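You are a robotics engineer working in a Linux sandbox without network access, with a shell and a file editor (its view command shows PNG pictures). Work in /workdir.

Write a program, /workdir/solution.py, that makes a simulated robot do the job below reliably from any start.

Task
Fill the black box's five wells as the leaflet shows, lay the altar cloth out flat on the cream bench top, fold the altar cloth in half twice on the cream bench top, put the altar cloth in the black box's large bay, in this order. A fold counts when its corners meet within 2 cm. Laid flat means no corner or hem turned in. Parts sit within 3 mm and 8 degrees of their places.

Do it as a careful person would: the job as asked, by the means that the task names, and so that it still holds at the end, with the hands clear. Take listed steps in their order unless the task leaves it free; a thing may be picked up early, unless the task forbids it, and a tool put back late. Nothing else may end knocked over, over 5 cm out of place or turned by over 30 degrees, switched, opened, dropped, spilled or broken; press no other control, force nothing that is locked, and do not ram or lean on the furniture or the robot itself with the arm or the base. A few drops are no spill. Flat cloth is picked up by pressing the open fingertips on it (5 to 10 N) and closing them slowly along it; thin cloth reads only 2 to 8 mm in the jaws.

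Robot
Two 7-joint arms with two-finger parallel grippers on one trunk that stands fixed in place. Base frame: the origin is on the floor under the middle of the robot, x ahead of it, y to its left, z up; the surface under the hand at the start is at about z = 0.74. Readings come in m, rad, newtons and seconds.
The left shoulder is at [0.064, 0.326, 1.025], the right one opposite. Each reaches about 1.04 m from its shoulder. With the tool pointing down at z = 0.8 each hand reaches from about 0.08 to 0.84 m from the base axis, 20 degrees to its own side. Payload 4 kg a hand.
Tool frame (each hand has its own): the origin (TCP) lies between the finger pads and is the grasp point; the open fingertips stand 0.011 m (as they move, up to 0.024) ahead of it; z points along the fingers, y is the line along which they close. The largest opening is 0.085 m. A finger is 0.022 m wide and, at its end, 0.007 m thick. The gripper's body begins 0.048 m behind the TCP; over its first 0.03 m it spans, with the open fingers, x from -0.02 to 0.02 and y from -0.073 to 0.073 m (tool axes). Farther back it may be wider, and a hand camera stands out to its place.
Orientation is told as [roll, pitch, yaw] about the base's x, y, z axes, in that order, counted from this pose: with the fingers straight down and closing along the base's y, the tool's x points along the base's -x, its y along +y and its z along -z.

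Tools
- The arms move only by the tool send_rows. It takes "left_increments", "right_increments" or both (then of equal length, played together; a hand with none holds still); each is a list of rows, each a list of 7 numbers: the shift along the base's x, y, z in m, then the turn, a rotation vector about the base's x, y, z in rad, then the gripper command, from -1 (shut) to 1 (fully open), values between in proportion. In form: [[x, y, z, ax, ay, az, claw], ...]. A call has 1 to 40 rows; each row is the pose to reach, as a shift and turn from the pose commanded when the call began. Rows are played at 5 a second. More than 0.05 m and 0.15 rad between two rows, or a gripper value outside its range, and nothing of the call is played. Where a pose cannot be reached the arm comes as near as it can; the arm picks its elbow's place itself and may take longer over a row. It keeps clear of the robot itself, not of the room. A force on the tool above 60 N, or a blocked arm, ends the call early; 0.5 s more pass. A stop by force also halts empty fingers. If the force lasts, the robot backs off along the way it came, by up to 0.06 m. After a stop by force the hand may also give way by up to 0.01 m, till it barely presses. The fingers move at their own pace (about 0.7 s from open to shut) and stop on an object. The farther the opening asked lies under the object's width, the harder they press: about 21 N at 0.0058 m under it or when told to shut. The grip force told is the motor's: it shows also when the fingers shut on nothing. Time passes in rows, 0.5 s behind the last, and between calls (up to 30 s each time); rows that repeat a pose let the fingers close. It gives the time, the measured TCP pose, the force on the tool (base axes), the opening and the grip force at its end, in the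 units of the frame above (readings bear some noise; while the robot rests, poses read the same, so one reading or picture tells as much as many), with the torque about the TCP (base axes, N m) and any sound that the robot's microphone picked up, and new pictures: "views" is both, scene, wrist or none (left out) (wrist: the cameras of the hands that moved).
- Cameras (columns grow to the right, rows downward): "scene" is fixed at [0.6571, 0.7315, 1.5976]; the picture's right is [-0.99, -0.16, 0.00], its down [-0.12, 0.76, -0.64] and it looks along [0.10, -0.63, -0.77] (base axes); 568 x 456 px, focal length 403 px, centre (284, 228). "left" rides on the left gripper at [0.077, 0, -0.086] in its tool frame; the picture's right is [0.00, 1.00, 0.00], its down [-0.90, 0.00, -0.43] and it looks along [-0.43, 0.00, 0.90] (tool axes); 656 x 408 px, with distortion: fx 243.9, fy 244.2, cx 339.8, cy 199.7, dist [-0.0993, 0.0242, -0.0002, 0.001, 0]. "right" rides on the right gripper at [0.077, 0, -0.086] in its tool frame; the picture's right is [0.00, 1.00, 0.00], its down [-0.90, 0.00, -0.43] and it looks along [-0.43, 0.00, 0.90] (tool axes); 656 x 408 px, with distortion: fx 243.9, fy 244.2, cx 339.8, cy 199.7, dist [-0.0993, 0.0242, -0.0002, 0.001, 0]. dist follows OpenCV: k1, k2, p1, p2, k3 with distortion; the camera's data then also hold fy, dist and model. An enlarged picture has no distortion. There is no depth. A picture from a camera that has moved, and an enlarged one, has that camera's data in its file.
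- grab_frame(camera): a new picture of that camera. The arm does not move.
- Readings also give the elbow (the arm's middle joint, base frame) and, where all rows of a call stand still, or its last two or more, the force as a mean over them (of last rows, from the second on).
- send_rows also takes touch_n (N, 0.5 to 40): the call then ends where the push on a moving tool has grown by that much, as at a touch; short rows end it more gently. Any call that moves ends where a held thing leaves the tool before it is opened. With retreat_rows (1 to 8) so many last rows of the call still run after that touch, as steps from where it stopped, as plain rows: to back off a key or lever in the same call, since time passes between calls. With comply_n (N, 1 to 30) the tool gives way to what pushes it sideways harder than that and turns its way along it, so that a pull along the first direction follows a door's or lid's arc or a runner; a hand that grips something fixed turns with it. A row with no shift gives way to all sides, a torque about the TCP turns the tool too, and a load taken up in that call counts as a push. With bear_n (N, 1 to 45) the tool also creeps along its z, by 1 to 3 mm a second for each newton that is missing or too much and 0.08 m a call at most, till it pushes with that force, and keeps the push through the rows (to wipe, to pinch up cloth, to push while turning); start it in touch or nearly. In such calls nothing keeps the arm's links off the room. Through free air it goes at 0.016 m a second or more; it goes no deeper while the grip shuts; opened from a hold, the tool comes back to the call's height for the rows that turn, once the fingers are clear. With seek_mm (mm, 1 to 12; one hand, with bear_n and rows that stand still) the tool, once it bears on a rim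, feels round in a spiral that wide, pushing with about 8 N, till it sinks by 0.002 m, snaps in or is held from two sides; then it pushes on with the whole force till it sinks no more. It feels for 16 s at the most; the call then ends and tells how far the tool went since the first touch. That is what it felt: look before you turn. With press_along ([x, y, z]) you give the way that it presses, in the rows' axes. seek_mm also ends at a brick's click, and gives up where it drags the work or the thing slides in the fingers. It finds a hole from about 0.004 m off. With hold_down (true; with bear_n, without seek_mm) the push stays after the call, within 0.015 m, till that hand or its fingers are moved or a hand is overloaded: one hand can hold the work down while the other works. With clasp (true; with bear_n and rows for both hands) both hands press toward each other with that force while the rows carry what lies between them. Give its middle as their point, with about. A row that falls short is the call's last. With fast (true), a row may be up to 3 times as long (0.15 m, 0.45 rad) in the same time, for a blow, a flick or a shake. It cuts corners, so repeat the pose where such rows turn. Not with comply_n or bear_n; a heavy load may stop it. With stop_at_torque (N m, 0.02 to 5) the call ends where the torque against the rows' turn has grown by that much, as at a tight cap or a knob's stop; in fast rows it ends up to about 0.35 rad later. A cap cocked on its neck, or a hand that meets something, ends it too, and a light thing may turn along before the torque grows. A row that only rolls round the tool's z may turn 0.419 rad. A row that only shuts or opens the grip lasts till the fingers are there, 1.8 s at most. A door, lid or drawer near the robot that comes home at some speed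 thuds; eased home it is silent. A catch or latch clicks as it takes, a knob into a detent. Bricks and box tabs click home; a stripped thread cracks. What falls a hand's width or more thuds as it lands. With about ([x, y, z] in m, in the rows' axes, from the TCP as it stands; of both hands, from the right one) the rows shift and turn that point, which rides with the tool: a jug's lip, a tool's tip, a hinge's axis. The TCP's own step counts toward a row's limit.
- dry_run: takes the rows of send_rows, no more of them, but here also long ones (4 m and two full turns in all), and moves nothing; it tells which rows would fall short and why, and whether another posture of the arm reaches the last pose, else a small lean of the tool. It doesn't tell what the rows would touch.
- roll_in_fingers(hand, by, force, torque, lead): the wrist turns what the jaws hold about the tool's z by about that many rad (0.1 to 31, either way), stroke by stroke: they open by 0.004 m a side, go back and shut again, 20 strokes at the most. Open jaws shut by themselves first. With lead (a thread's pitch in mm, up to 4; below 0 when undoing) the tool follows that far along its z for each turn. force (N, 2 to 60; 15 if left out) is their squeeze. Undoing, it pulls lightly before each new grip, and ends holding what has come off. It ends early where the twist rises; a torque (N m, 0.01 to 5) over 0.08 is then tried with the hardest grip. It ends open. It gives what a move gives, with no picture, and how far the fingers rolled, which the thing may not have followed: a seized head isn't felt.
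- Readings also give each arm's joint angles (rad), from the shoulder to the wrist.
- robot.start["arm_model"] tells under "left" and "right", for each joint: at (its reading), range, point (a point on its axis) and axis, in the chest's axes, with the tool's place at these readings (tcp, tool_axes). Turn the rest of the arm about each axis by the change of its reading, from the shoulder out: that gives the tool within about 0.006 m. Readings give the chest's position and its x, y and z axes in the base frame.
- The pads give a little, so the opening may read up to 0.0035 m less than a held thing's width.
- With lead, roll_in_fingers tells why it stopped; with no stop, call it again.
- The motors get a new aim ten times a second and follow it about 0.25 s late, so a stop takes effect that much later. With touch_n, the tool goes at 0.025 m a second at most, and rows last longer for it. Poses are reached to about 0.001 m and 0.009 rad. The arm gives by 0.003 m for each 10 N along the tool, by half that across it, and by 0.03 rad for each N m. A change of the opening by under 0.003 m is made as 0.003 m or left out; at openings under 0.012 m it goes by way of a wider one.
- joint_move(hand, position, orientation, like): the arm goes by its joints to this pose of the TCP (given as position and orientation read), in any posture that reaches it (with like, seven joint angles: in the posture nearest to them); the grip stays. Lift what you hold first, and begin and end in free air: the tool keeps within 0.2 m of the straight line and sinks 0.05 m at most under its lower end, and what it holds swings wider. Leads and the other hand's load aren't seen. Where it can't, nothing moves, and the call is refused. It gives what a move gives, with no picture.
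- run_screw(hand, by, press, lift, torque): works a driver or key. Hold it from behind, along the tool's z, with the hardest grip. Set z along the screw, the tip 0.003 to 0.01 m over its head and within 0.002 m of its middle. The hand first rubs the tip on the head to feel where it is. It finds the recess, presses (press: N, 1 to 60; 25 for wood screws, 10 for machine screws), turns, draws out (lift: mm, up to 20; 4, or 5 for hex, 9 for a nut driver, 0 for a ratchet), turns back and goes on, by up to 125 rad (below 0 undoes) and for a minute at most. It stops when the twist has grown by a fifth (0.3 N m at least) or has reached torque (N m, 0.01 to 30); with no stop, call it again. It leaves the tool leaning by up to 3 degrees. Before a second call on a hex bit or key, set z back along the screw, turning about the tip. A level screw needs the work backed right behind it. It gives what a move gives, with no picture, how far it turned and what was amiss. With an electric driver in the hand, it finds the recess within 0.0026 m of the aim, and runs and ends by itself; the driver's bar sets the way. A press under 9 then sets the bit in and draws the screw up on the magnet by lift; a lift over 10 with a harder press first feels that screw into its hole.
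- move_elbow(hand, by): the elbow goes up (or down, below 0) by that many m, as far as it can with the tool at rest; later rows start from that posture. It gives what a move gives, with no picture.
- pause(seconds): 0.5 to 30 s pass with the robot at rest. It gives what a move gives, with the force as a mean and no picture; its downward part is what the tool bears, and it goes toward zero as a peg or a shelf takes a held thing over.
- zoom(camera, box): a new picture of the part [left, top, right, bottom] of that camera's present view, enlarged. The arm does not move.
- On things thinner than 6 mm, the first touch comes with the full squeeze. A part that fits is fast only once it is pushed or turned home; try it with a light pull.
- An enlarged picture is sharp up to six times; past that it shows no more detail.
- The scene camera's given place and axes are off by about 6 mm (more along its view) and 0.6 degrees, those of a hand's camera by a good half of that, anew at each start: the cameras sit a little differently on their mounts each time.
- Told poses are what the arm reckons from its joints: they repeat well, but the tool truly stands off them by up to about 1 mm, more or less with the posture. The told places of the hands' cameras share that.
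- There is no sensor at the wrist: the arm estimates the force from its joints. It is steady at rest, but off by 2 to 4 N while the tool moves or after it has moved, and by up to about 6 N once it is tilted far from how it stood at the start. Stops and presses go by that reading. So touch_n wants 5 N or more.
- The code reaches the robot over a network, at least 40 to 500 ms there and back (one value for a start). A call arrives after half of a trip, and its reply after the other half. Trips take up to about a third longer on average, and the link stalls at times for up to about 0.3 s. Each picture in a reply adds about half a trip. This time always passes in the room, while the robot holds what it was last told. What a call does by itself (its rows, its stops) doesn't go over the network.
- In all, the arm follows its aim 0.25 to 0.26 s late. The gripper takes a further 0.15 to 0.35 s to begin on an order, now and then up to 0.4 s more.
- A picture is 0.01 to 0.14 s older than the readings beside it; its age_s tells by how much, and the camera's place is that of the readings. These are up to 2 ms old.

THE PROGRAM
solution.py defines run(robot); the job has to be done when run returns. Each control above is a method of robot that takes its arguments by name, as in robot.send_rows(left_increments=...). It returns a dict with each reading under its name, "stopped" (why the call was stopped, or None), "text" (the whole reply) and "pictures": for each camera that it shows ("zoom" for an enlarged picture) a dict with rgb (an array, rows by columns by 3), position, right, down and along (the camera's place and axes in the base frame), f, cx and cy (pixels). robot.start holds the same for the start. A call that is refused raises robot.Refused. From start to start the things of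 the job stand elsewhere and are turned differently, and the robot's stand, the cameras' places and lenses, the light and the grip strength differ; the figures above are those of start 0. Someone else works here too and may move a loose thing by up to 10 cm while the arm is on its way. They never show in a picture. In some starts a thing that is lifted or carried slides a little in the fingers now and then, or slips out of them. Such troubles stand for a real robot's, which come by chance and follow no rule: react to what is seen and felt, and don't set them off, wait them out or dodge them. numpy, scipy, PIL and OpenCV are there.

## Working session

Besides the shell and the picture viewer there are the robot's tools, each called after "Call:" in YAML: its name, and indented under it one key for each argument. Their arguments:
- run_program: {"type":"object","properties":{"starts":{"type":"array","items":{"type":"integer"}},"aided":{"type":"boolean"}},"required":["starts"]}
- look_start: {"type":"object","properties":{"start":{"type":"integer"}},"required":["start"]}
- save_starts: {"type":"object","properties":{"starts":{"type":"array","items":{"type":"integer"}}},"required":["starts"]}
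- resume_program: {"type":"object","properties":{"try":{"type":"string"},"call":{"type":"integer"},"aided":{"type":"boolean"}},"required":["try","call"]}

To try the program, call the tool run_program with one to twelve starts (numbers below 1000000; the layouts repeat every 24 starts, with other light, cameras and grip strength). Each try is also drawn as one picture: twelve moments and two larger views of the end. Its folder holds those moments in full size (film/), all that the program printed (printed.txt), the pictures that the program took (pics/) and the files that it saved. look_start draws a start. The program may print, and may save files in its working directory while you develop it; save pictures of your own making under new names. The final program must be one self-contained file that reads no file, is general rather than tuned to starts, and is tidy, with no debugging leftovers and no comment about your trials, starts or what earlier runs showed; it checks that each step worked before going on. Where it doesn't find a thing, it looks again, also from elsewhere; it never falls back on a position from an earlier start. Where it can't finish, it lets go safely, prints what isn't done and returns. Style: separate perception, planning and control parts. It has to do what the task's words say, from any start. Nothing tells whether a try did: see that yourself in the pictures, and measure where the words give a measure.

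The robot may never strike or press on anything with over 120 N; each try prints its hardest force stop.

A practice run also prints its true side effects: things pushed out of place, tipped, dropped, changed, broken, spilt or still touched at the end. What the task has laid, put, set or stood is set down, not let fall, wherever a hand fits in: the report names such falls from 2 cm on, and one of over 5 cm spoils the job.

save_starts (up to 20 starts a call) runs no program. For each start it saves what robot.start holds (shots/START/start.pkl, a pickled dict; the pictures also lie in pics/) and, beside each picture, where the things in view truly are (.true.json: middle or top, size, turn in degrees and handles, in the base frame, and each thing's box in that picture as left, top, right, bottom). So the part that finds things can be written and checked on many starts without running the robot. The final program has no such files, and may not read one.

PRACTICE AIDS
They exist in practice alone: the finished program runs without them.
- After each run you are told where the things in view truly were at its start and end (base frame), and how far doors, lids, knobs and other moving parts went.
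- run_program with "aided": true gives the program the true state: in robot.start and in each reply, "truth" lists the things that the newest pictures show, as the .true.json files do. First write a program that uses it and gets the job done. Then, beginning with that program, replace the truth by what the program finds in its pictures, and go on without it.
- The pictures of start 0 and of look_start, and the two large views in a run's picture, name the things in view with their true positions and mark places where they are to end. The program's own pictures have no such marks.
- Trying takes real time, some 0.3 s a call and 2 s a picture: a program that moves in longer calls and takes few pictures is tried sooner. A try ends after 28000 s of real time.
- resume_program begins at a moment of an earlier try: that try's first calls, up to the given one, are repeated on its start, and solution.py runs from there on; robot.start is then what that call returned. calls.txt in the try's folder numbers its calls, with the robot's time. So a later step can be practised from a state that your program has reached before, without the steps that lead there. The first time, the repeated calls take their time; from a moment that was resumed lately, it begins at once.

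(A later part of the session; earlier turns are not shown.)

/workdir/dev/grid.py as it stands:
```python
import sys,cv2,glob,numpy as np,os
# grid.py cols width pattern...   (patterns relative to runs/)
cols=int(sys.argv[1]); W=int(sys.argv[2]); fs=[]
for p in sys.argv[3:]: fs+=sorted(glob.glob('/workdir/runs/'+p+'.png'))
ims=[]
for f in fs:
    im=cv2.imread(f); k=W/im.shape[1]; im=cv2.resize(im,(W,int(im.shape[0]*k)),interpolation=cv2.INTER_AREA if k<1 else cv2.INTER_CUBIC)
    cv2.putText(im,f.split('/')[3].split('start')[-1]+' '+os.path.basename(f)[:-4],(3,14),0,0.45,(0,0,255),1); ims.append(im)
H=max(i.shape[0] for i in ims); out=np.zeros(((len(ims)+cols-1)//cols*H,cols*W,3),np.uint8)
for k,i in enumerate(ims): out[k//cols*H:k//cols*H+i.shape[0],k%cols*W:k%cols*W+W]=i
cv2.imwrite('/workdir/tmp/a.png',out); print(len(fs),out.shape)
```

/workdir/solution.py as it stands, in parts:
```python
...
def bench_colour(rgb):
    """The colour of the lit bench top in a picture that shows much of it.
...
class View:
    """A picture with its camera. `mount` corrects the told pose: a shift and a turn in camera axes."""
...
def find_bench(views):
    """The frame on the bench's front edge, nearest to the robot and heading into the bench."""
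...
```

```bash
cd /workdir; cat > tmp/t264.py <<'E'
import sys,json,glob,numpy as np,cv2
import importlib.util
def mod(p):
    sp=importlib.util.spec_from_file_location(p[-8:-3],p); s=importlib.util.module_from_spec(sp); sp.loader.exec_module(s); return s
o=mod('/workdir/tmp/old_dev.py'); s=mod('/workdir/solution.py')
def load(p):
    d=json.load(open(p+'.json')); d['rgb']=cv2.imread(p+'.png')[...,::-1].copy(); return d
seen=set(); rows=[]
for d in sorted(glob.glob('/workdir/runs/1[012][0-9]_start*')):
    st=d.split('start')[-1]
    if st in seen or not glob.glob(d+'/pics/006_*png'): continue
    seen.add(st)
    ps=[load(d+'/pics/000_'+h) for h in ('left','right')]
    r=[m.find_bench([m.View(p,np.zeros(6),m.bench_colour(p['rgb'])) for p in ps]) for m in (o,s)]
    if None in r: print(st,r); continue
    a,b=r; da=np.linalg.norm(a.origin)-np.linalg.norm(b.origin); dy=a.yaw-b.yaw
    if abs(da)>0.001 or abs(dy)>0.003: print(st,round(da,4),round(dy,4))
print(len(seen))
E
python3 tmp/t264.py; cat src/i_cloth.py
```

```text
13 0.0012 -0.0018
105 -0.0011 0.0012
108 0.0002 -0.0049
220 -0.0025 -0.0068
221 0.0003 0.004
224 0.0002 -0.0031
260 -0.0013 -0.0015
101


# ======================================================================================
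# Control: the cloth
# ======================================================================================

PINCH_OPEN, HELD_OPENING = 0.042, 0.0008
DOWNWARD = [0, 0, -1]
PATIENCE = 750  # seconds after which laying the cloth flat is given up
CLOTH_STEPS = ("lay the cloth flat", "fold it once", "fold it again", "put it in the bay")


def steps_of(route):
    return {hand: [Step(*poses[hand]) for poses in route] for hand in route[0]}


class Cloth:
    """Lays the cloth flat, folds it twice and puts it in the bay."""

    def __init__(self, arms, eyes, wells):
        self.arms, self.eyes, self.wells = arms, eyes, wells
        self.bench, self.place, self.outline = wells.bench, None, None
        self.berth, self.slack, self.lifted, self.done = ARMS_BERTH, 0.0, False, 0

    def plan(self, step, *args):
        """What a planning step of Layout gives with the usual leans, or else with any."""
        plans = (step(Layout(self.bench, self.wells.box, self.wells.hand, usual, self.berth, self.slack), *args)
                 for usual in (True, False))
        return next(filter(None, plans), None)

    # ---- looking

    def bring(self, poses, height, opening=FULL_OPEN, then=None):
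        """Bring these open hands to their poses by way of this height, and any other hand out of their way,
        in postures from which the paths `then` can follow. If two hands do not get there, later plans give them more room."""
        arms = self.arms

        def paths(goals):
            return {hand: [Step(at_height(arms.place(hand), max(arms.place(hand)[2], height))),
                           Step(*goals.get(hand, rest_pose(hand)), opening)] for hand in HANDS}

        def arrive():
            return arms.move(paths(poses)) and (not then or arms.could(then))

        rows = arms.poses(paths(poses))
        direct = all(hands_apart({"left": left[:2], "right": right[:2]}) for left, right in zip(*rows.values()))
        if direct and arrive():
            return True
        log("by way of rest", direct)  # DEV
        if not arms.move(paths({})) or direct or then:
            for hand in HANDS:
                arms.rest(hand)
        if arrive():
            return True
        self.berth += 0.015 * (len(poses) > 1)
        log("BERTH", self.berth)  # DEV
        return False

    def look_down(self, target, distance, z):
        """The outline as a hand sees it from above, if possible the hand whose camera is calibrated."""
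        hands = sorted(HANDS, key=lambda hand: hand != self.wells.hand)
        for leans, hand in itertools.product(((PLUMB_LEAN, 0.6), (0.75, 0.9, 1.05)), hands):
            pose = viewpoint(hand, target, distance, (self.bench.yaw, bearing(target - SHOULDER[hand])), leans, 0.25)
            if pose:
                self.bring({hand: pose}, OVER_PARTS)
                outline = find_cloth(self.eyes.look(hand, rebalance=True), z)
                if outline and self.bench.local(outline.middle)[0] < 0.38:
                    return find_cloth(self.eyes.close_up(hand, outline.points, 0.025), z)
                break
        return None

    def survey(self, distance=0.48, z=BENCH_Z + 0.002):
        """The cloth's outline, seen whole from above."""
        others = [self.bench.point(0.18, left, BENCH_Z) for left in (0.32, 0.0, 0.55, -0.3)]
        for target in others if self.place is None else [self.place, *others]:
            for _ in range(3):
                outline = self.look_down(at_height(target, BENCH_Z), distance, z)
                if not outline:
                    break
                self.outline, self.place = outline, outline.middle
                show(self.arms, "survey")  # DEV
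                if span(target, self.place) < (0.1 if outline.sure.mean() > 0.93 else 0.03):
                    return outline
                target = self.place
        raise Failed("the cloth was not found")

    def survey_patch(self, model):
        self.place = model.mean(0)
        return self.survey(0.14 + sides_of(model).mean(), model[0, 2])

    # ---- handling

    def hover(self, pinches):
        return self.bring({hand: pinch.pose(OVER_CLOTH) for hand, pinch in pinches.items()}, OVER_CLOTH)

    def holds(self, hands):
        return all(self.arms.asked[hand] < 0.01 and HELD_OPENING < self.arms.opening(hand) < 0.02 for hand in hands)

    def press(self, poses, opening):
        """Set the open fingertips on the cloth."""
        arms = self.arms
        if not arms.move({hand: [Step(at_height(at, 0.812), axes, opening), Step(at_height(at, 0.776))]
                          for hand, (at, axes) in poses.items()}):
            return False
        arms.move({hand: [Step(at_height(at, 0.755 - 1.6 * opening ** 2))] for hand, (at, _) in poses.items()}, touch_n=6)
        return True

    def ease(self, hands, rise):
        self.arms.move({hand: [Step(self.arms.place(hand) + rise * UP, rows=2), Step()] for hand in hands})
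        log("eased", [self.arms.opening(h) for h in hands])  # DEV
        return self.holds(hands)

    def pinch(self, pinches, force=9, rise=0.01):
        """Gather a ridge of cloth in each of these hands. True if all of them hold one."""
        if not self.press({hand: pinch.pose() for hand, pinch in pinches.items()}, PINCH_OPEN):
            return False
        self.arms.move({hand: [Step(rows=4), Step(opening=0.0, rows=4), Step()] for hand in pinches},
                       bear_n=force, press_along=DOWNWARD)
        return self.ease(pinches, rise)

    def follow(self, route, speed=0.03):
        """Play a route of poses. True if the cloth is still held at its end."""
        return self.arms.move(steps_of(route), speed=speed) and self.holds(route[0])

    def release(self, hands, opening=0.032):
        arms = self.arms
        arms.move({hand: [Step(opening=opening), Step(rows=2), Step(arms.place(hand) - 0.07 * arms.axes(hand)[:, 2])]
                   for hand in hands})
        show(arms, "released")  # DEV

    def lay(self, hold, goal, route, sweep):
        """Lift the held cloth, lay it down along the route and let go. True if it was held to the end."""
        count, self.lifted = len(sweep.waypoints) - 1, True
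        if not self.follow(route[:-count], 0.04):
            return False
        show(self.arms, "hang"); DEBUG and [self.eyes.look(h) for h in route[0]]  # DEV
        if not self.follow(route[-count:]):
            return False
        show(self.arms, "laid"); DEBUG and [self.eyes.look(h) for h in route[0]]  # DEV
        self.place = footprint(goal, sweep).mean(0)
        self.release(hold.pinches)
        return True

    def set_down(self):
        """Bring whatever the hands still hold down to the bench, and open them."""
        arms = self.arms
        holding = [hand for hand in HANDS if self.holds([hand])]
        empty = [hand for hand in HANDS if arms.asked[hand] < 0.06 and hand not in holding and arms.place(hand)[2] < 0.83]
        if empty:
            self.release(empty, PINCH_OPEN)
        if holding and min(arms.place(hand)[2] for hand in holding) > 0.8:
            for hand in set(HANDS) - set(holding):
                arms.go(hand, Step(*rest_pose(hand), FULL_OPEN))
            middle = np.mean([arms.place(hand) for hand in holding], 0)
            self.place = self.plan(Layout.landing, middle)[0]
            for z, options in ((middle[2] - 0.3 * (middle[2] - 0.8), {}), (0.8, {}), (0.775, {"touch_n": 8})):
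                shift = at_height(self.place, z) - np.mean([arms.place(hand) for hand in holding], 0)
                arms.move({hand: [Step(arms.place(hand) + shift)] for hand in holding}, speed=0.03, **options)
        if holding:
            self.release(holding, PINCH_OPEN)

    # ---- laying flat

    def spread(self, stretch, corners, pinches):
        """Take two corners, draw the cloth taut between them, let it hang and lay it out."""
        arms = self.arms
        log("spread", stretch.span, {h: (p.point[:2].round(3).tolist(), round(p.facing, 2), round(p.lean, 2)) for h, p in pinches.items()})  # DEV
        if not (self.hover(pinches) and self.pinch(pinches)):
            return
        widths = min(span(*(pinch.point for pinch in pinches.values())), stretch.span - 0.045), stretch.span
        holds = (stretch.hold(pinches, corners, width) for width in widths)
        slack, taut = (hold.poses(hold.line, 0.86, 0.0, 0.6, 0) for hold in holds)
        if not (slack and taut and self.follow([slack])):
            return
        arms.move({hand: [Step(*pose)] for hand, pose in taut.items()}, touch_n=7)
        width = stretch.span - sum(span(arms.place(hand), pose[0]) for hand, pose in taut.items())
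        log("stretched", width, [arms.force(h) for h in HANDS], [arms.opening(h) for h in HANDS]); show(arms)  # DEV
        hold = stretch.hold(pinches, corners, width)
        plan = self.holds(HANDS) and self.plan(Layout.lay, hold, stretch.sweep)
        if plan:
            self.lay(hold, *plan, stretch.sweep)

    def hang_out(self, pair, corners):
        """Let the cloth hang so that its folds fall out: from the planned pair of corners, or else from one of these.
        From one it comes to lie long, from its two ends as a triangle, and from two neighbouring corners open."""
        single = not pair and self.plan(Layout.by_corner, corners)
        if pair:
            self.spread(*pair)
        elif not single:
            raise Failed("the cloth lies out of reach")
        elif self.hover(single[0].pinches) and self.pinch(single[0].pinches):
            self.lay(*single, HANG)
        self.set_down()

    def wipe(self, wipes, opening=WIPE_OPEN):
        """Slide the cloth over the bench under the fingertips."""
        arms, starts = self.arms, {hand: poses[0] for hand, poses in wipes.items()}
        log("wipe", {h: (p[0][0][:2].round(3).tolist(), p[-1][0][:2].round(3).tolist()) for h, p in wipes.items()})  # DEV
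        above = {hand: (at_height(at, OVER_CLOTH), axes) for hand, (at, axes) in starts.items()}
        strokes = {hand: [Step(*pose) for pose in poses] + [Step(at_height(poses[-1][0], OVER_CLOTH))] for hand, poses in wipes.items()}
        if self.bring(above, OVER_CLOTH, opening, strokes) and self.press(starts, opening):
            arms.move({hand: [Step(rows=3), *(Step(at_height(at, arms.place(hand)[2]), axes) for at, axes in poses[1:]), Step()]
                       for hand, poses in wipes.items()}, speed=0.02, spin=0.12, bear_n=7, press_along=DOWNWARD)
            show(arms, "wiped")  # DEV
            self.place = self.place + np.mean([poses[-1][0] - poses[0][0] for poses in wipes.values()], 0) / 2

    def lay_flat(self):
        """Returns the cloth's corners once it lies flat where it can be folded."""
        widest, stalls, trued = 0.0, 0, False
        for attempt in range(24):
            outline = self.survey()
            log("flat?", lies_flat(outline), "%.2f" % (outline.area / CLOTH_SIDE ** 2), "dep %.3f" % outline.departures(outline.quad()).max(), " ".join("(%.0f %.0f m%.1f)" % (*1000 * c.point[:2], c.merit) for c in outline.corners()))  # DEV
            quad = outline.quad()
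            if lies_flat(outline) and self.bench.local(quad)[:, 0].min() > 0.004 and self.plan(Layout.slide_flat, quad, TIGHT):
                wipes = not trued and lies_askew(outline) and self.plan(Layout.square_up, outline)
                if not wipes or len(wipes) < 2:
                    return quad
                self.wipe(wipes)
                trued = True
                continue
            if self.arms.reading["time_s"] > PATIENCE:
                break
            share = outline.share
            widest, stalls = max(widest, share), 0 if share > widest + 0.02 else stalls + 1
            wipes = (stalls < (3 if share > 0.75 else 2) and (share > MOSTLY_OPEN or not self.lifted)
                     and self.plan(Layout.square_up if share > 0.52 else Layout.draw_out, outline))
            if wipes:
                self.wipe(wipes)
            else:
                pair = self.plan(Layout.by_edge, outline, attempt) or self.plan(Layout.by_diagonal, outline)
                self.hang_out(pair, handholds(outline, attempt))
                widest = 0.0
        raise Failed("the cloth would not lie flat")

    # ---- folding and stowing

    def locate(self, model):
        """The corners of the cloth, which may overhang. If it has lost the model's shape, it is drawn straight; or None."""
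        for tries_left in (2, 1, 0):
            outline = self.survey_patch(model)
            quad = fit_patch(outline, model, self.bench)
            wipes = quad is None and tries_left and self.plan(Layout.straighten, outline)
            if not wipes:
                return quad
            self.wipe(wipes)

    def take_flap(self, carry):
        """Shut the jaws on the faces of the overhanging flap. True if they hold it."""
        arms, (before, low, under, raised, shut) = self.arms, carry.grip
        above = {hand: (at_height(at, OVER_CLOTH), axes) for hand, (at, axes) in before.items()}
        if not self.bring(above, OVER_CLOTH, EDGE_OPEN):
            return False
        if arms.move({hand: [Step(*before[hand]), Step(*low[hand]), Step(*under[hand], rows=2), Step(*raised[hand], rows=3), Step()]
                      for hand in above}):
            DEBUG and [self.eyes.look(hand) for hand in above]  # DEV
            arms.move({hand: [Step(*shut[hand], 0.0, rows=6), Step(rows=2)] for hand in above})
        log("flap", [(hand, arms.opening(hand), arms.force(hand)) for hand in above]); show(arms)  # DEV
        if self.holds(above):
            return True
        arms.move({hand: [Step(opening=EDGE_OPEN, rows=3), Step(*before[hand]), Step(*above[hand])] for hand in above})
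        return False

    def carry_flap(self, quad, slide_step, carry_step, aim):
        """Slide the cloth until a flap overhangs, and carry it by that as the planning step says and `aim` amends.
        Returns the patch where it should then lie, or None."""
        for _ in range(6):
            carry = self.plan(carry_step, quad, TIGHT)
            slide = not carry and self.plan(slide_step, quad, TIGHT)
            log("carry", carry_step.__name__, carry and not slide and list(carry.grip[0]) or None, self.bench.local(quad))  # DEV
            if slide:
                self.wipe(slide.strokes, slide.opening)
                quad = slide.patch
            elif carry:
                self.align_camera(carry, quad)
                if self.take_flap(carry):
                    return self.finish(carry, quad, aim)
            else:
                return None
            quad = self.locate(quad)
            if quad is None:
                return None
        return None

    def align_camera(self, carry, quad):
        """A hand with an uncalibrated camera looks from where it is to hold the flap up, and is set right by the survey."""
        hand = self.watcher(carry)
        if hand != self.wells.hand and self.bring(carry.lift[-1], OVER_CLOTH):
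            view = self.eyes.look(hand, rebalance=True)
            known, seen = (fit_far_end(outline, quad, self.bench) for outline in (self.outline, find_cloth(view)))
            if known is not None and seen is not None:
                far = np.argsort(self.bench.local(quad)[:, 0])[2:]
                self.eyes.mount[hand][:3] += (known - seen)[far].mean(0) @ view.axes
                log("aligned", (known - seen)[far, :2], "known", (known - quad)[far, :2])  # DEV

    def watcher(self, carry):
        return max(carry.grip[0], key=lambda hand: hand == self.wells.hand)

    def aim_at_lower_layer(self, carry, _):
        """The carry amended to where the lower layer has come to lie, as far as the arms reach."""
        seen = fit_far_end(find_cloth(self.eyes.look(self.watcher(carry))), carry.patch, self.bench)
        log("lower layer", seen is not None and (seen - carry.patch)[:, :2], "plan", carry.patch[:, :2])  # DEV
        amended = (carry.onto(carry.patch + share * (seen - carry.patch)) for share in (1.0, 0.6, 0.3) if seen is not None)
        return next((new for new in amended if self.arms.could(steps_of(new.lay + new.leave))), carry)

    def aim_at_box(self, carry, quad):
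        """The carry amended to where the box stands now."""
        new = self.wells.note_box(self.eyes.look(self.wells.hand)) and self.plan(Layout.stow, quad, 0.0)
        log("box seen", self.wells.box, bool(new))  # DEV
        return replace(new, lay=new.lift[-1:] + new.lay) if new else carry

    def finish(self, carry, quad, aim):
        """Lift the held flap, lay it down and let go. Returns the patch where the cloth should then lie, or None."""
        arms, held = self.arms, self.follow(carry.lift, 0.028)
        show(arms, "lifted %s" % held); log([arms.force(h) for h in carry.grip[0]]); DEBUG and [self.eyes.look(hand) for hand in carry.grip[0]]  # DEV
        if held:
            carry = aim(carry, quad)
        held = held and self.follow(carry.lay, 0.02)
        show(arms, "laid %s" % held); log([arms.force(h) for h in carry.grip[0]]); DEBUG and [self.eyes.look(hand) for hand in carry.grip[0]]  # DEV
        if held:
            self.place, (first, last), away = carry.patch.mean(0), carry.leave, 0.09 * UP - 0.04 * heading(self.bench.yaw)
            arms.move({hand: [Step(), Step(opening=0.014), Step(rows=3), Step(*first[hand], carry.opening, rows=8), Step(),
                              Step(*last[hand], rows=3), Step(last[hand][0] + away)] for hand in first})
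        self.set_down()
        for hand in carry.grip[0]:
            arms.rest(hand)
        show(arms, "left")  # DEV
        return carry.patch if held else None

    def find_edge_again(self):
        """Measure the bench's edge with the calibrated camera."""
        hand = self.wells.hand
        for left in (0.0, -0.15, -0.3):
            pose = viewpoint(hand, self.bench.point(0.05, left, BENCH_Z), 0.3, (self.bench.yaw,))
            if pose and self.bring({hand: pose}, OVER_PARTS):
                bench = find_bench([self.eyes.look(hand)])
                log("edge", self.bench, bench)  # DEV
                if bench and span(bench.origin, self.bench.origin) < 0.03:
                    self.bench = bench
                    return

    def fold(self, quad, slide_step, fold_step, open_corners):
        """Returns the folded cloth's corners if it lies neatly and the upper layer does not reach beyond the lower.
        Otherwise the fold is taken up again by a corner of the upper layer, and None is returned."""
        patch = self.carry_flap(quad, slide_step, fold_step, self.aim_at_lower_layer)
        if patch is None:
            return None
        outline = self.survey_patch(patch)
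        quad = in_order_of(patch, outline.quad())
        log("beyond", beyond(patch, quad[open_corners]))  # DEV
        if FORCE and FORCE[0] == self.done: FORCE.pop(); patch = patch + 0.05  # DEV
        if lies_neatly(outline, quad, patch, open_corners, 0.014) and beyond(patch, quad[open_corners]).max() < 0.024:
            return quad
        self.hang_out(None, [corner_of(quad, k) for k in open_corners] + handholds(outline, 0))
        return None

    def first_fold(self, flat):
        return self.fold(flat, Layout.slide_flat, Layout.first_fold, [2, 3])

    def second_fold(self, half):
        return self.fold(half, Layout.slide_half, Layout.second_fold, [0])

    def stow(self, quarter):
        """Returns the quarter's corners if it lies neatly in the bay, or None."""
        self.wells.find_box_again()
        patch = self.carry_flap(quarter, Layout.slide_quarter, Layout.stow, self.aim_at_box)
        if patch is None:
            return None
        outline = self.survey_patch(patch)
        quad = in_order_of(patch, outline.quad())
        inside = np.abs(self.wells.box.local(quad)).max() < BAY_HALF + 0.003
        return quad if inside and lies_neatly(outline, quad, patch, [0], 0.026) else None

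    def fold_and_stow(self):
        """Go through the steps, and begin anew whenever one has not come out well."""
        self.arms.rest(self.wells.hand)
        self.find_edge_again()
        for self.slack in SLACKS:
            if self.plan(lambda layout: len(list(layout.squares())) > 1):
                break
        log("slack", self.slack)  # DEV
        for _ in range(4):
            self.done = 0
            quad = self.lay_flat()
            for step in (self.first_fold, self.second_fold, self.stow):
                self.done += 1
                DEBUG and STOP == self.done - 1 and 1 / 0  # DEV
                quad = step(quad)
                if quad is None:
                    break
            else:
                self.done += 1
                return self.wells.check(self.eyes.look(self.wells.hand))
            log("AGAIN after", self.done)  # DEV
        raise Failed("the cloth would not stay neatly folded")
```

```bash
cd /workdir; cat src/e2_cloth.py; grep -n "zoom" runs/123_start254/calls.txt | sed -n 1,40p; ls runs/123_start254/pics/*zoom.png
```

```text
# ======================================================================================
# Perception: the cloth
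# ======================================================================================

CLOTH_SIDE, LAID_SIDE = 0.316, 0.313  # drawn taut, and lying loose
OUTLINE_STEP = 0.002
MOSTLY_OPEN = 0.64  # a share of the cloth that no doubled one shows


@dataclass
class Corner:
    """A pointed place of the cloth's outline, the bearing of its bisector, and how much it looks like a true corner."""
    point: np.ndarray
    inward: float
    merit: float


@dataclass
class Outline:
    """The cloth's outline in a picture, counter-clockwise in even steps, and which of its points are no hidden stretch."""
    view: View
    points: np.ndarray
    sure: np.ndarray

    @property
    def area(self):
        return cv2.contourArea(self.points[:, :2].astype(np.float32))

    @property
    def share(self):
        return self.area / CLOTH_SIDE ** 2

    @property
    def middle(self):
        moments = cv2.moments(self.points[:, :2].astype(np.float32))
        return np.array([moments["m10"] / moments["m00"], moments["m01"] / moments["m00"], self.points[0, 2]])

    def chords(self, length):
        """From each point, the vectors to the points this far on and this far back."""
        count = round(length / OUTLINE_STEP)
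        return np.roll(self.points, -count, 0) - self.points, np.roll(self.points, count, 0) - self.points

    def angles(self, length):
        on, back = self.chords(length)
        return (np.arctan2(back[:, 1], back[:, 0]) - np.arctan2(on[:, 1], on[:, 0])) % (2 * PI)

    def corners(self):
        """The pointed places, in their order round the outline."""
        fine, coarse, (on, back) = self.angles(0.01), self.angles(0.034), self.chords(0.034)
        sharpness, corners = fine + self.angles(0.02), []
        for index in np.flatnonzero((fine < 2.15) & (coarse < 2.2)):
            near = np.arange(index - 10, index + 11) % len(fine)
            if sharpness[index] == sharpness[near].min() and self.sure[near[4:-4]].mean() > 0.8:
                blunt, rounded = coarse[index] - PI / 2, fine[index] - min(coarse[index], PI / 2)
                merit = 1 - max(0.8 * blunt, -0.3 * blunt) - 1.2 * max(rounded - 0.25, 0)
                corners.append(Corner(self.points[index], bearing(unit(on[index]) + unit(back[index])), merit))
        return [corner for corner in corners if corner.merit > 0]

    def tips(self, indices):
        """These places as corners, whatever their shape, in their order round the outline."""
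        on, back = self.chords(0.06)
        return [Corner(self.points[index], bearing(unit(on[index]) + unit(back[index])), 1.0) for index in sorted(indices)]

    @property
    def farthest(self):
        spans = np.linalg.norm(self.points[:, None] - self.points, axis=-1)
        return np.unravel_index(spans.argmax(), spans.shape)

    @property
    def triangles(self):
        """The signed area that each point makes with the two that lie farthest apart."""
        first, second = self.points[list(self.farthest)]
        return np.cross(self.points - first, second - first)[:, 2] / 2

    def triangle(self):
        """The three corners of a cloth that lies doubled along its diagonal, or None."""
        areas = np.abs(self.triangles)
        fits = span(*self.points[list(self.farthest)]) > 0.37 and self.area < 1.3 * areas.max()
        return self.tips([*self.farthest, areas.argmax()]) if fits else None

    def four_corners(self):
        """The four pointed places that are likeliest to be the corners of a mostly open cloth, or None."""
        def merit(corners):
            points = np.array([corner.point for corner in corners])
            area = cv2.contourArea(points[:, :2].astype(np.float32)) / self.area
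            return sum(corner.merit for corner in corners) + 3 * area if sides_of(points).max() < CLOTH_SIDE + 0.02 else 0

        best = max(itertools.combinations(self.corners(), 4), key=merit, default=None)
        if best and merit(best) > 3.8:
            return best
        return self.tips([*self.farthest, self.triangles.argmax(), self.triangles.argmin()]) if self.share > MOSTLY_OPEN else None

    def quad(self):
        """The corners of the four-sided figure that the outline is nearest to, counter-clockwise."""
        quad = np.c_[cv2.boxPoints(cv2.minAreaRect((self.points[:, :2] * 1000).astype(np.float32))) / 1000,
                     np.full(4, self.points[0, 2])]
        for reach in (0.03, 0.012):
            refined = []
            for before, corner, after in zip(np.roll(quad, 1, 0), quad, np.roll(quad, -1, 0)):
                normals, offsets = [], []
                for other in (before, after):
                    side = Frame(corner, bearing(other - corner))
                    along, off = side.local(self.points).T
                    used = self.sure & (along > 0.016) & (along < 0.085) & (np.abs(off) < reach)
                    slope, offset = np.polyfit(along[used], off[used], 1) if used.sum() > 12 else (0.0, 0.0)
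                    normals.append(heading(side.yaw + PI / 2 + np.arctan(slope))[:2])
                    offsets.append(normals[-1] @ side.point(0, offset, 0)[:2])
                refined.append(at_height(np.linalg.lstsq(np.array(normals), offsets, rcond=None)[0], corner[2]))
            quad = np.array(refined)
        return quad

    def departures(self, quad):
        """How far each point strays from the four-sided figure."""
        return np.abs(beyond(quad, self.points))

    def lighting(self, points):
        """How brightly the cloth is lit at this grid of points, and which of them are free of its print."""
        pixels = self.view.project(points)
        plain = self.view.sample(cv2.erode(self.view.mask("purple").astype(np.float32), disc(2)), pixels) > 0.99
        return np.log(self.view.sample(self.view.shade[2], pixels) + 0.01), plain

    def fallen_back(self, quad):
        """A flap that has fallen back casts dark lines on the cloth. The number of the corner nearest to such lines, or None."""
        points = Frame(quad[0], bearing(quad[1] - quad[0])).grid(*(np.arange(0, side, 0.001) for side in sides_of(quad)[:2]), quad[0, 2])
        light, plain = self.lighting(points)
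        wide, narrow = (cv2.GaussianBlur(light * plain, (0, 0), size) / (cv2.GaussianBlur(np.float32(plain), (0, 0), size) + 1e-4)
                        for size in (5, 1.2))
        inner = np.s_[30:-30, 30:-30]
        lines = points[inner][((wide - narrow) * plain)[inner] > 0.045]
        log("lines", len(lines))  # DEV
        return int(np.linalg.norm(quad - lines.mean(0), axis=1).argmin()) if len(lines) > 100 else None

    def ledge(self, corner, other, length):
        """Where a lower layer stands out, it lies in the shade of the upper one. The plainest such step in shade
        along this length of the side from the corner toward the other: how far in it lies, and its depth."""
        side, insets = Frame(corner, bearing(other - corner)), np.arange(-0.003, 0.034, 0.0005)
        inward = np.sign(side.local(self.middle)[1])
        light, plain = self.lighting(side.grid(np.arange(0.004, length, 0.001), inward * insets, corner[2]))
        steps = cv2.blur((light[:, 6:] - light[:, :-6]) * (plain[:, 6:] & plain[:, :-6]), (1, 13))
        plainest = np.argsort(steps.max(1))[len(steps) // 2:]
        return float(np.median(insets[3 + steps.argmax(1)[plainest]])), float(np.median(steps.max(1)[plainest]))


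def sides_of(quad):
    return np.linalg.norm(np.roll(quad, -1, 0) - quad, axis=1)


def corner_of(quad, k):
    return Corner(quad[k], bearing(unit(quad[k - 1] - quad[k]) + unit(quad[k - 3] - quad[k])), 1.0)


def beyond_sides(quad, points):
    """How far each point lies outside each side of the counter-clockwise figure; below 0 it lies inside."""
    normals = np.cross(np.roll(quad, -1, 0) - quad, UP) / sides_of(quad)[:, None]
    return ((points[:, None] - quad) * normals).sum(-1)


def beyond(quad, points):
    return beyond_sides(quad, points).max(1)


def moved(quad, middle, swing):
    return at_height(middle, quad[0, 2]) + (quad - quad.mean(0)) @ turn(swing * UP).T


def sheared(quad, angle):
    along = unit(quad[1] - quad[0])
    return quad + angle * np.outer((quad - quad.mean(0)) @ np.cross(UP, along), along)


def in_order_of(model, quad):
    """The same corners, beginning with the one that answers to the model's first."""
    return max((np.roll(quad, k, 0) for k in range(4)), key=lambda rolled: (rolled * (model - model.mean(0))).sum())


def find_cloth(view, z=BENCH_Z + 0.002):
    """The outline of the purple cloth with its gold print, as it lies at this height; or None."""
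    purple = tidied(view.mask("purple"), 1, 0)
    pieces = blobs(purple, 300)
    if not pieces:
        return None
    size = view.pixel_size(view.on_level(pieces[0].mean(0), z))
    hull = cv2.morphologyEx(purple.astype(np.uint8), cv2.MORPH_CLOSE, disc(0.02 / size)) > 0
    cloth = tidied(purple | (hull & view.mask("print", "dark")), 0, max(2, 0.004 / size))
    pixels = max(cv2.findContours(cloth.astype(np.uint8), cv2.RETR_EXTERNAL, cv2.CHAIN_APPROX_NONE)[0],
                 key=cv2.contourArea)[:, 0].astype(float)
    pixels = np.mean([np.roll(pixels, shift, 0) for shift in range(-1, 2)], 0)
    points = view.on_level(pixels, z)
    if cv2.contourArea(points[:, :2].astype(np.float32), oriented=True) < 0:
        points = points[::-1]
    lengths = np.r_[0, np.cumsum(np.linalg.norm(np.diff(points, axis=0), axis=1))]
    marks = np.arange(0, lengths[-1], OUTLINE_STEP)
    outline = Outline(view, np.column_stack([np.interp(marks, lengths, column) for column in points.T]), None)
    if not 0.005 < outline.area < 0.13:
        return None
    on, back = outline.chords(0.006)
    beside = view.project(outline.points + np.cross(on - back, UP) * max(0.4, 4 * size / 0.012))
    outline.sure = view.inside(beside) & (view.sample(view.mask("ground", "print").astype(np.float32), beside[None])[0] > 0.5)
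    return outline


def lies_flat(outline):
    """Whether the outline is the cloth's whole square, with no corner or hem turned in."""
    quad = outline.quad()
    tips = np.linalg.norm(outline.points[:, None] - quad, axis=-1).min(0)
    return (outline.share > 0.93 and sides_of(quad).min() > 0.95 * CLOTH_SIDE
            and tips.max() < 0.008 and outline.departures(quad).max() < 0.009 and outline.sure.mean() > 0.85)


def lies_askew(outline):
    """Whether the flat cloth is drawn out along one diagonal. Folded like that, its layers would not meet."""
    quad = outline.quad()
    first, second = (np.ptp(outline.points @ unit(quad[k + 2] - quad[k])) for k in (0, 1))
    return abs(first - second) > 0.008


def lies_neatly(outline, quad, model, open_corners, play):
    """Whether the layers meet at these corners of the outline's figure, and it is at most this much larger than the model."""
    excess = sides_of(quad) - sides_of(model)
    ledges = [[outline.ledge(quad[k], quad[k - by], length) for by in (1, 3)] for k in open_corners for length in (0.05, 0.11)]
    gaps = [np.hypot(*(inset * (depth > 0.09) for inset, depth in pair)) for pair in ledges]
    log("neat?", sides_of(quad), outline.departures(quad).max(), "gaps", np.array(gaps), quad[:, :2])  # DEV
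    return (-0.02 < excess.min() and excess.max() < play and outline.departures(quad).max() < 0.016
            and max(gaps) < 0.022 and outline.fallen_back(quad) not in open_corners)


def fit_rim(model, points, middle, least_share):
    """The model patch moved from this middle, and sheared if it is a single layer, until its rim runs through the points.
    None if it does not, or if they make up less than this share of it."""
    def placed(move):
        return moved(sheared(model, move[3] * (sides_of(model).min() > 0.75 * CLOTH_SIDE)), move, move[2])

    if len(points) * OUTLINE_STEP < least_share * sides_of(model).sum():
        return None
    fit = least_squares(lambda move: beyond(placed(move), points), [*middle[:2], 0.0, 0.0], loss="soft_l1", f_scale=0.002)
    log("fit", fit.x, np.percentile(np.abs(fit.fun), [50, 90, 100]))  # DEV
    return placed(fit.x) if np.percentile(np.abs(fit.fun), 90) < 0.008 else None


def fit_patch(outline, model, bench):
    """The model patch moved onto the outline, of which a part may droop over the bench's edge; None if they differ."""
    return fit_rim(model, outline.points[outline.sure & (bench.local(outline.points)[:, 0] > 0.01)], outline.middle, 0.6)


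def fit_far_end(outline, model, bench):
    """The model patch moved onto the outline's far side and its corners, which show even beneath a lifted flap; or None."""
    if not outline:
        return None
    far = np.sort(bench.local(model)[:, 0])[2:].mean()
    used = outline.sure & (np.abs(beyond(model, outline.points)) < 0.025) & (bench.local(outline.points)[:, 0] > far - 0.07)
    return fit_rim(model, outline.points[used], model.mean(0), 0.18)
10:10 31.4 s zoom
23:23 50.4 s zoom
36:36 69.2 s zoom
49:49 87.4 s zoom
62:62 105.6 s zoom
81:81 136.5 s zoom
89:89 152.6 s zoom
97:97 167.9 s zoom
105:105 182.4 s zoom
113:113 195.5 s zoom
126:126 231.6 s zoom
134:134 249.3 s zoom
148:148 283.0 s zoom
159:159 319.6 s zoom
170:170 356.2 s zoom
181:181 393.3 s zoom
192:192 424.7 s zoom
203:203 455.9 s zoom
214:214 486.0 s zoom
225:225 517.5 s zoom
236:236 550.3 s zoom
247:247 585.3 s zoom
258:258 623.1 s zoom
runs/123_start254/pics/014_zoom.png
runs/123_start254/pics/031_zoom.png
runs/123_start254/pics/047_zoom.png
runs/123_start254/pics/063_zoom.png
runs/123_start254/pics/079_zoom.png
runs/123_start254/pics/102_zoom.png
runs/123_start254/pics/112_zoom.png
runs/123_start254/pics/121_zoom.png
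runs/123_start254/pics/131_zoom.png
runs/123_start254/pics/140_zoom.png
runs/123_start254/pics/156_zoom.png
runs/123_start254/pics/165_zoom.png
runs/123_start254/pics/181_zoom.png
runs/123_start254/pics/194_zoom.png
runs/123_start254/pics/207_zoom.png
runs/123_start254/pics/220_zoom.png
runs/123_start254/pics/232_zoom.png
runs/123_start254/pics/244_zoom.png
runs/123_start254/pics/257_zoom.png
runs/123_start254/pics/269_zoom.png
runs/123_start254/pics/281_zoom.png
runs/123_start254/pics/293_zoom.png
runs/123_start254/pics/305_zoom.png
```

```bash
cd /workdir; python3 dev/grid.py 3 620 '123_start254/pics/1[5-9][0-9]_*' '123_start254/pics/2[0-9][0-9]_zoom'; ls runs/123_start254/pics/ | grep png | sed -n '/15[0-9]/,/19[0-9]/p' | tr '\n' ' '
```

```text
18 (2334, 1860, 3)
155_right.png 156_zoom.png 164_right.png 165_zoom.png 167_left.png 173_left.png 180_right.png 181_zoom.png 193_right.png 
```

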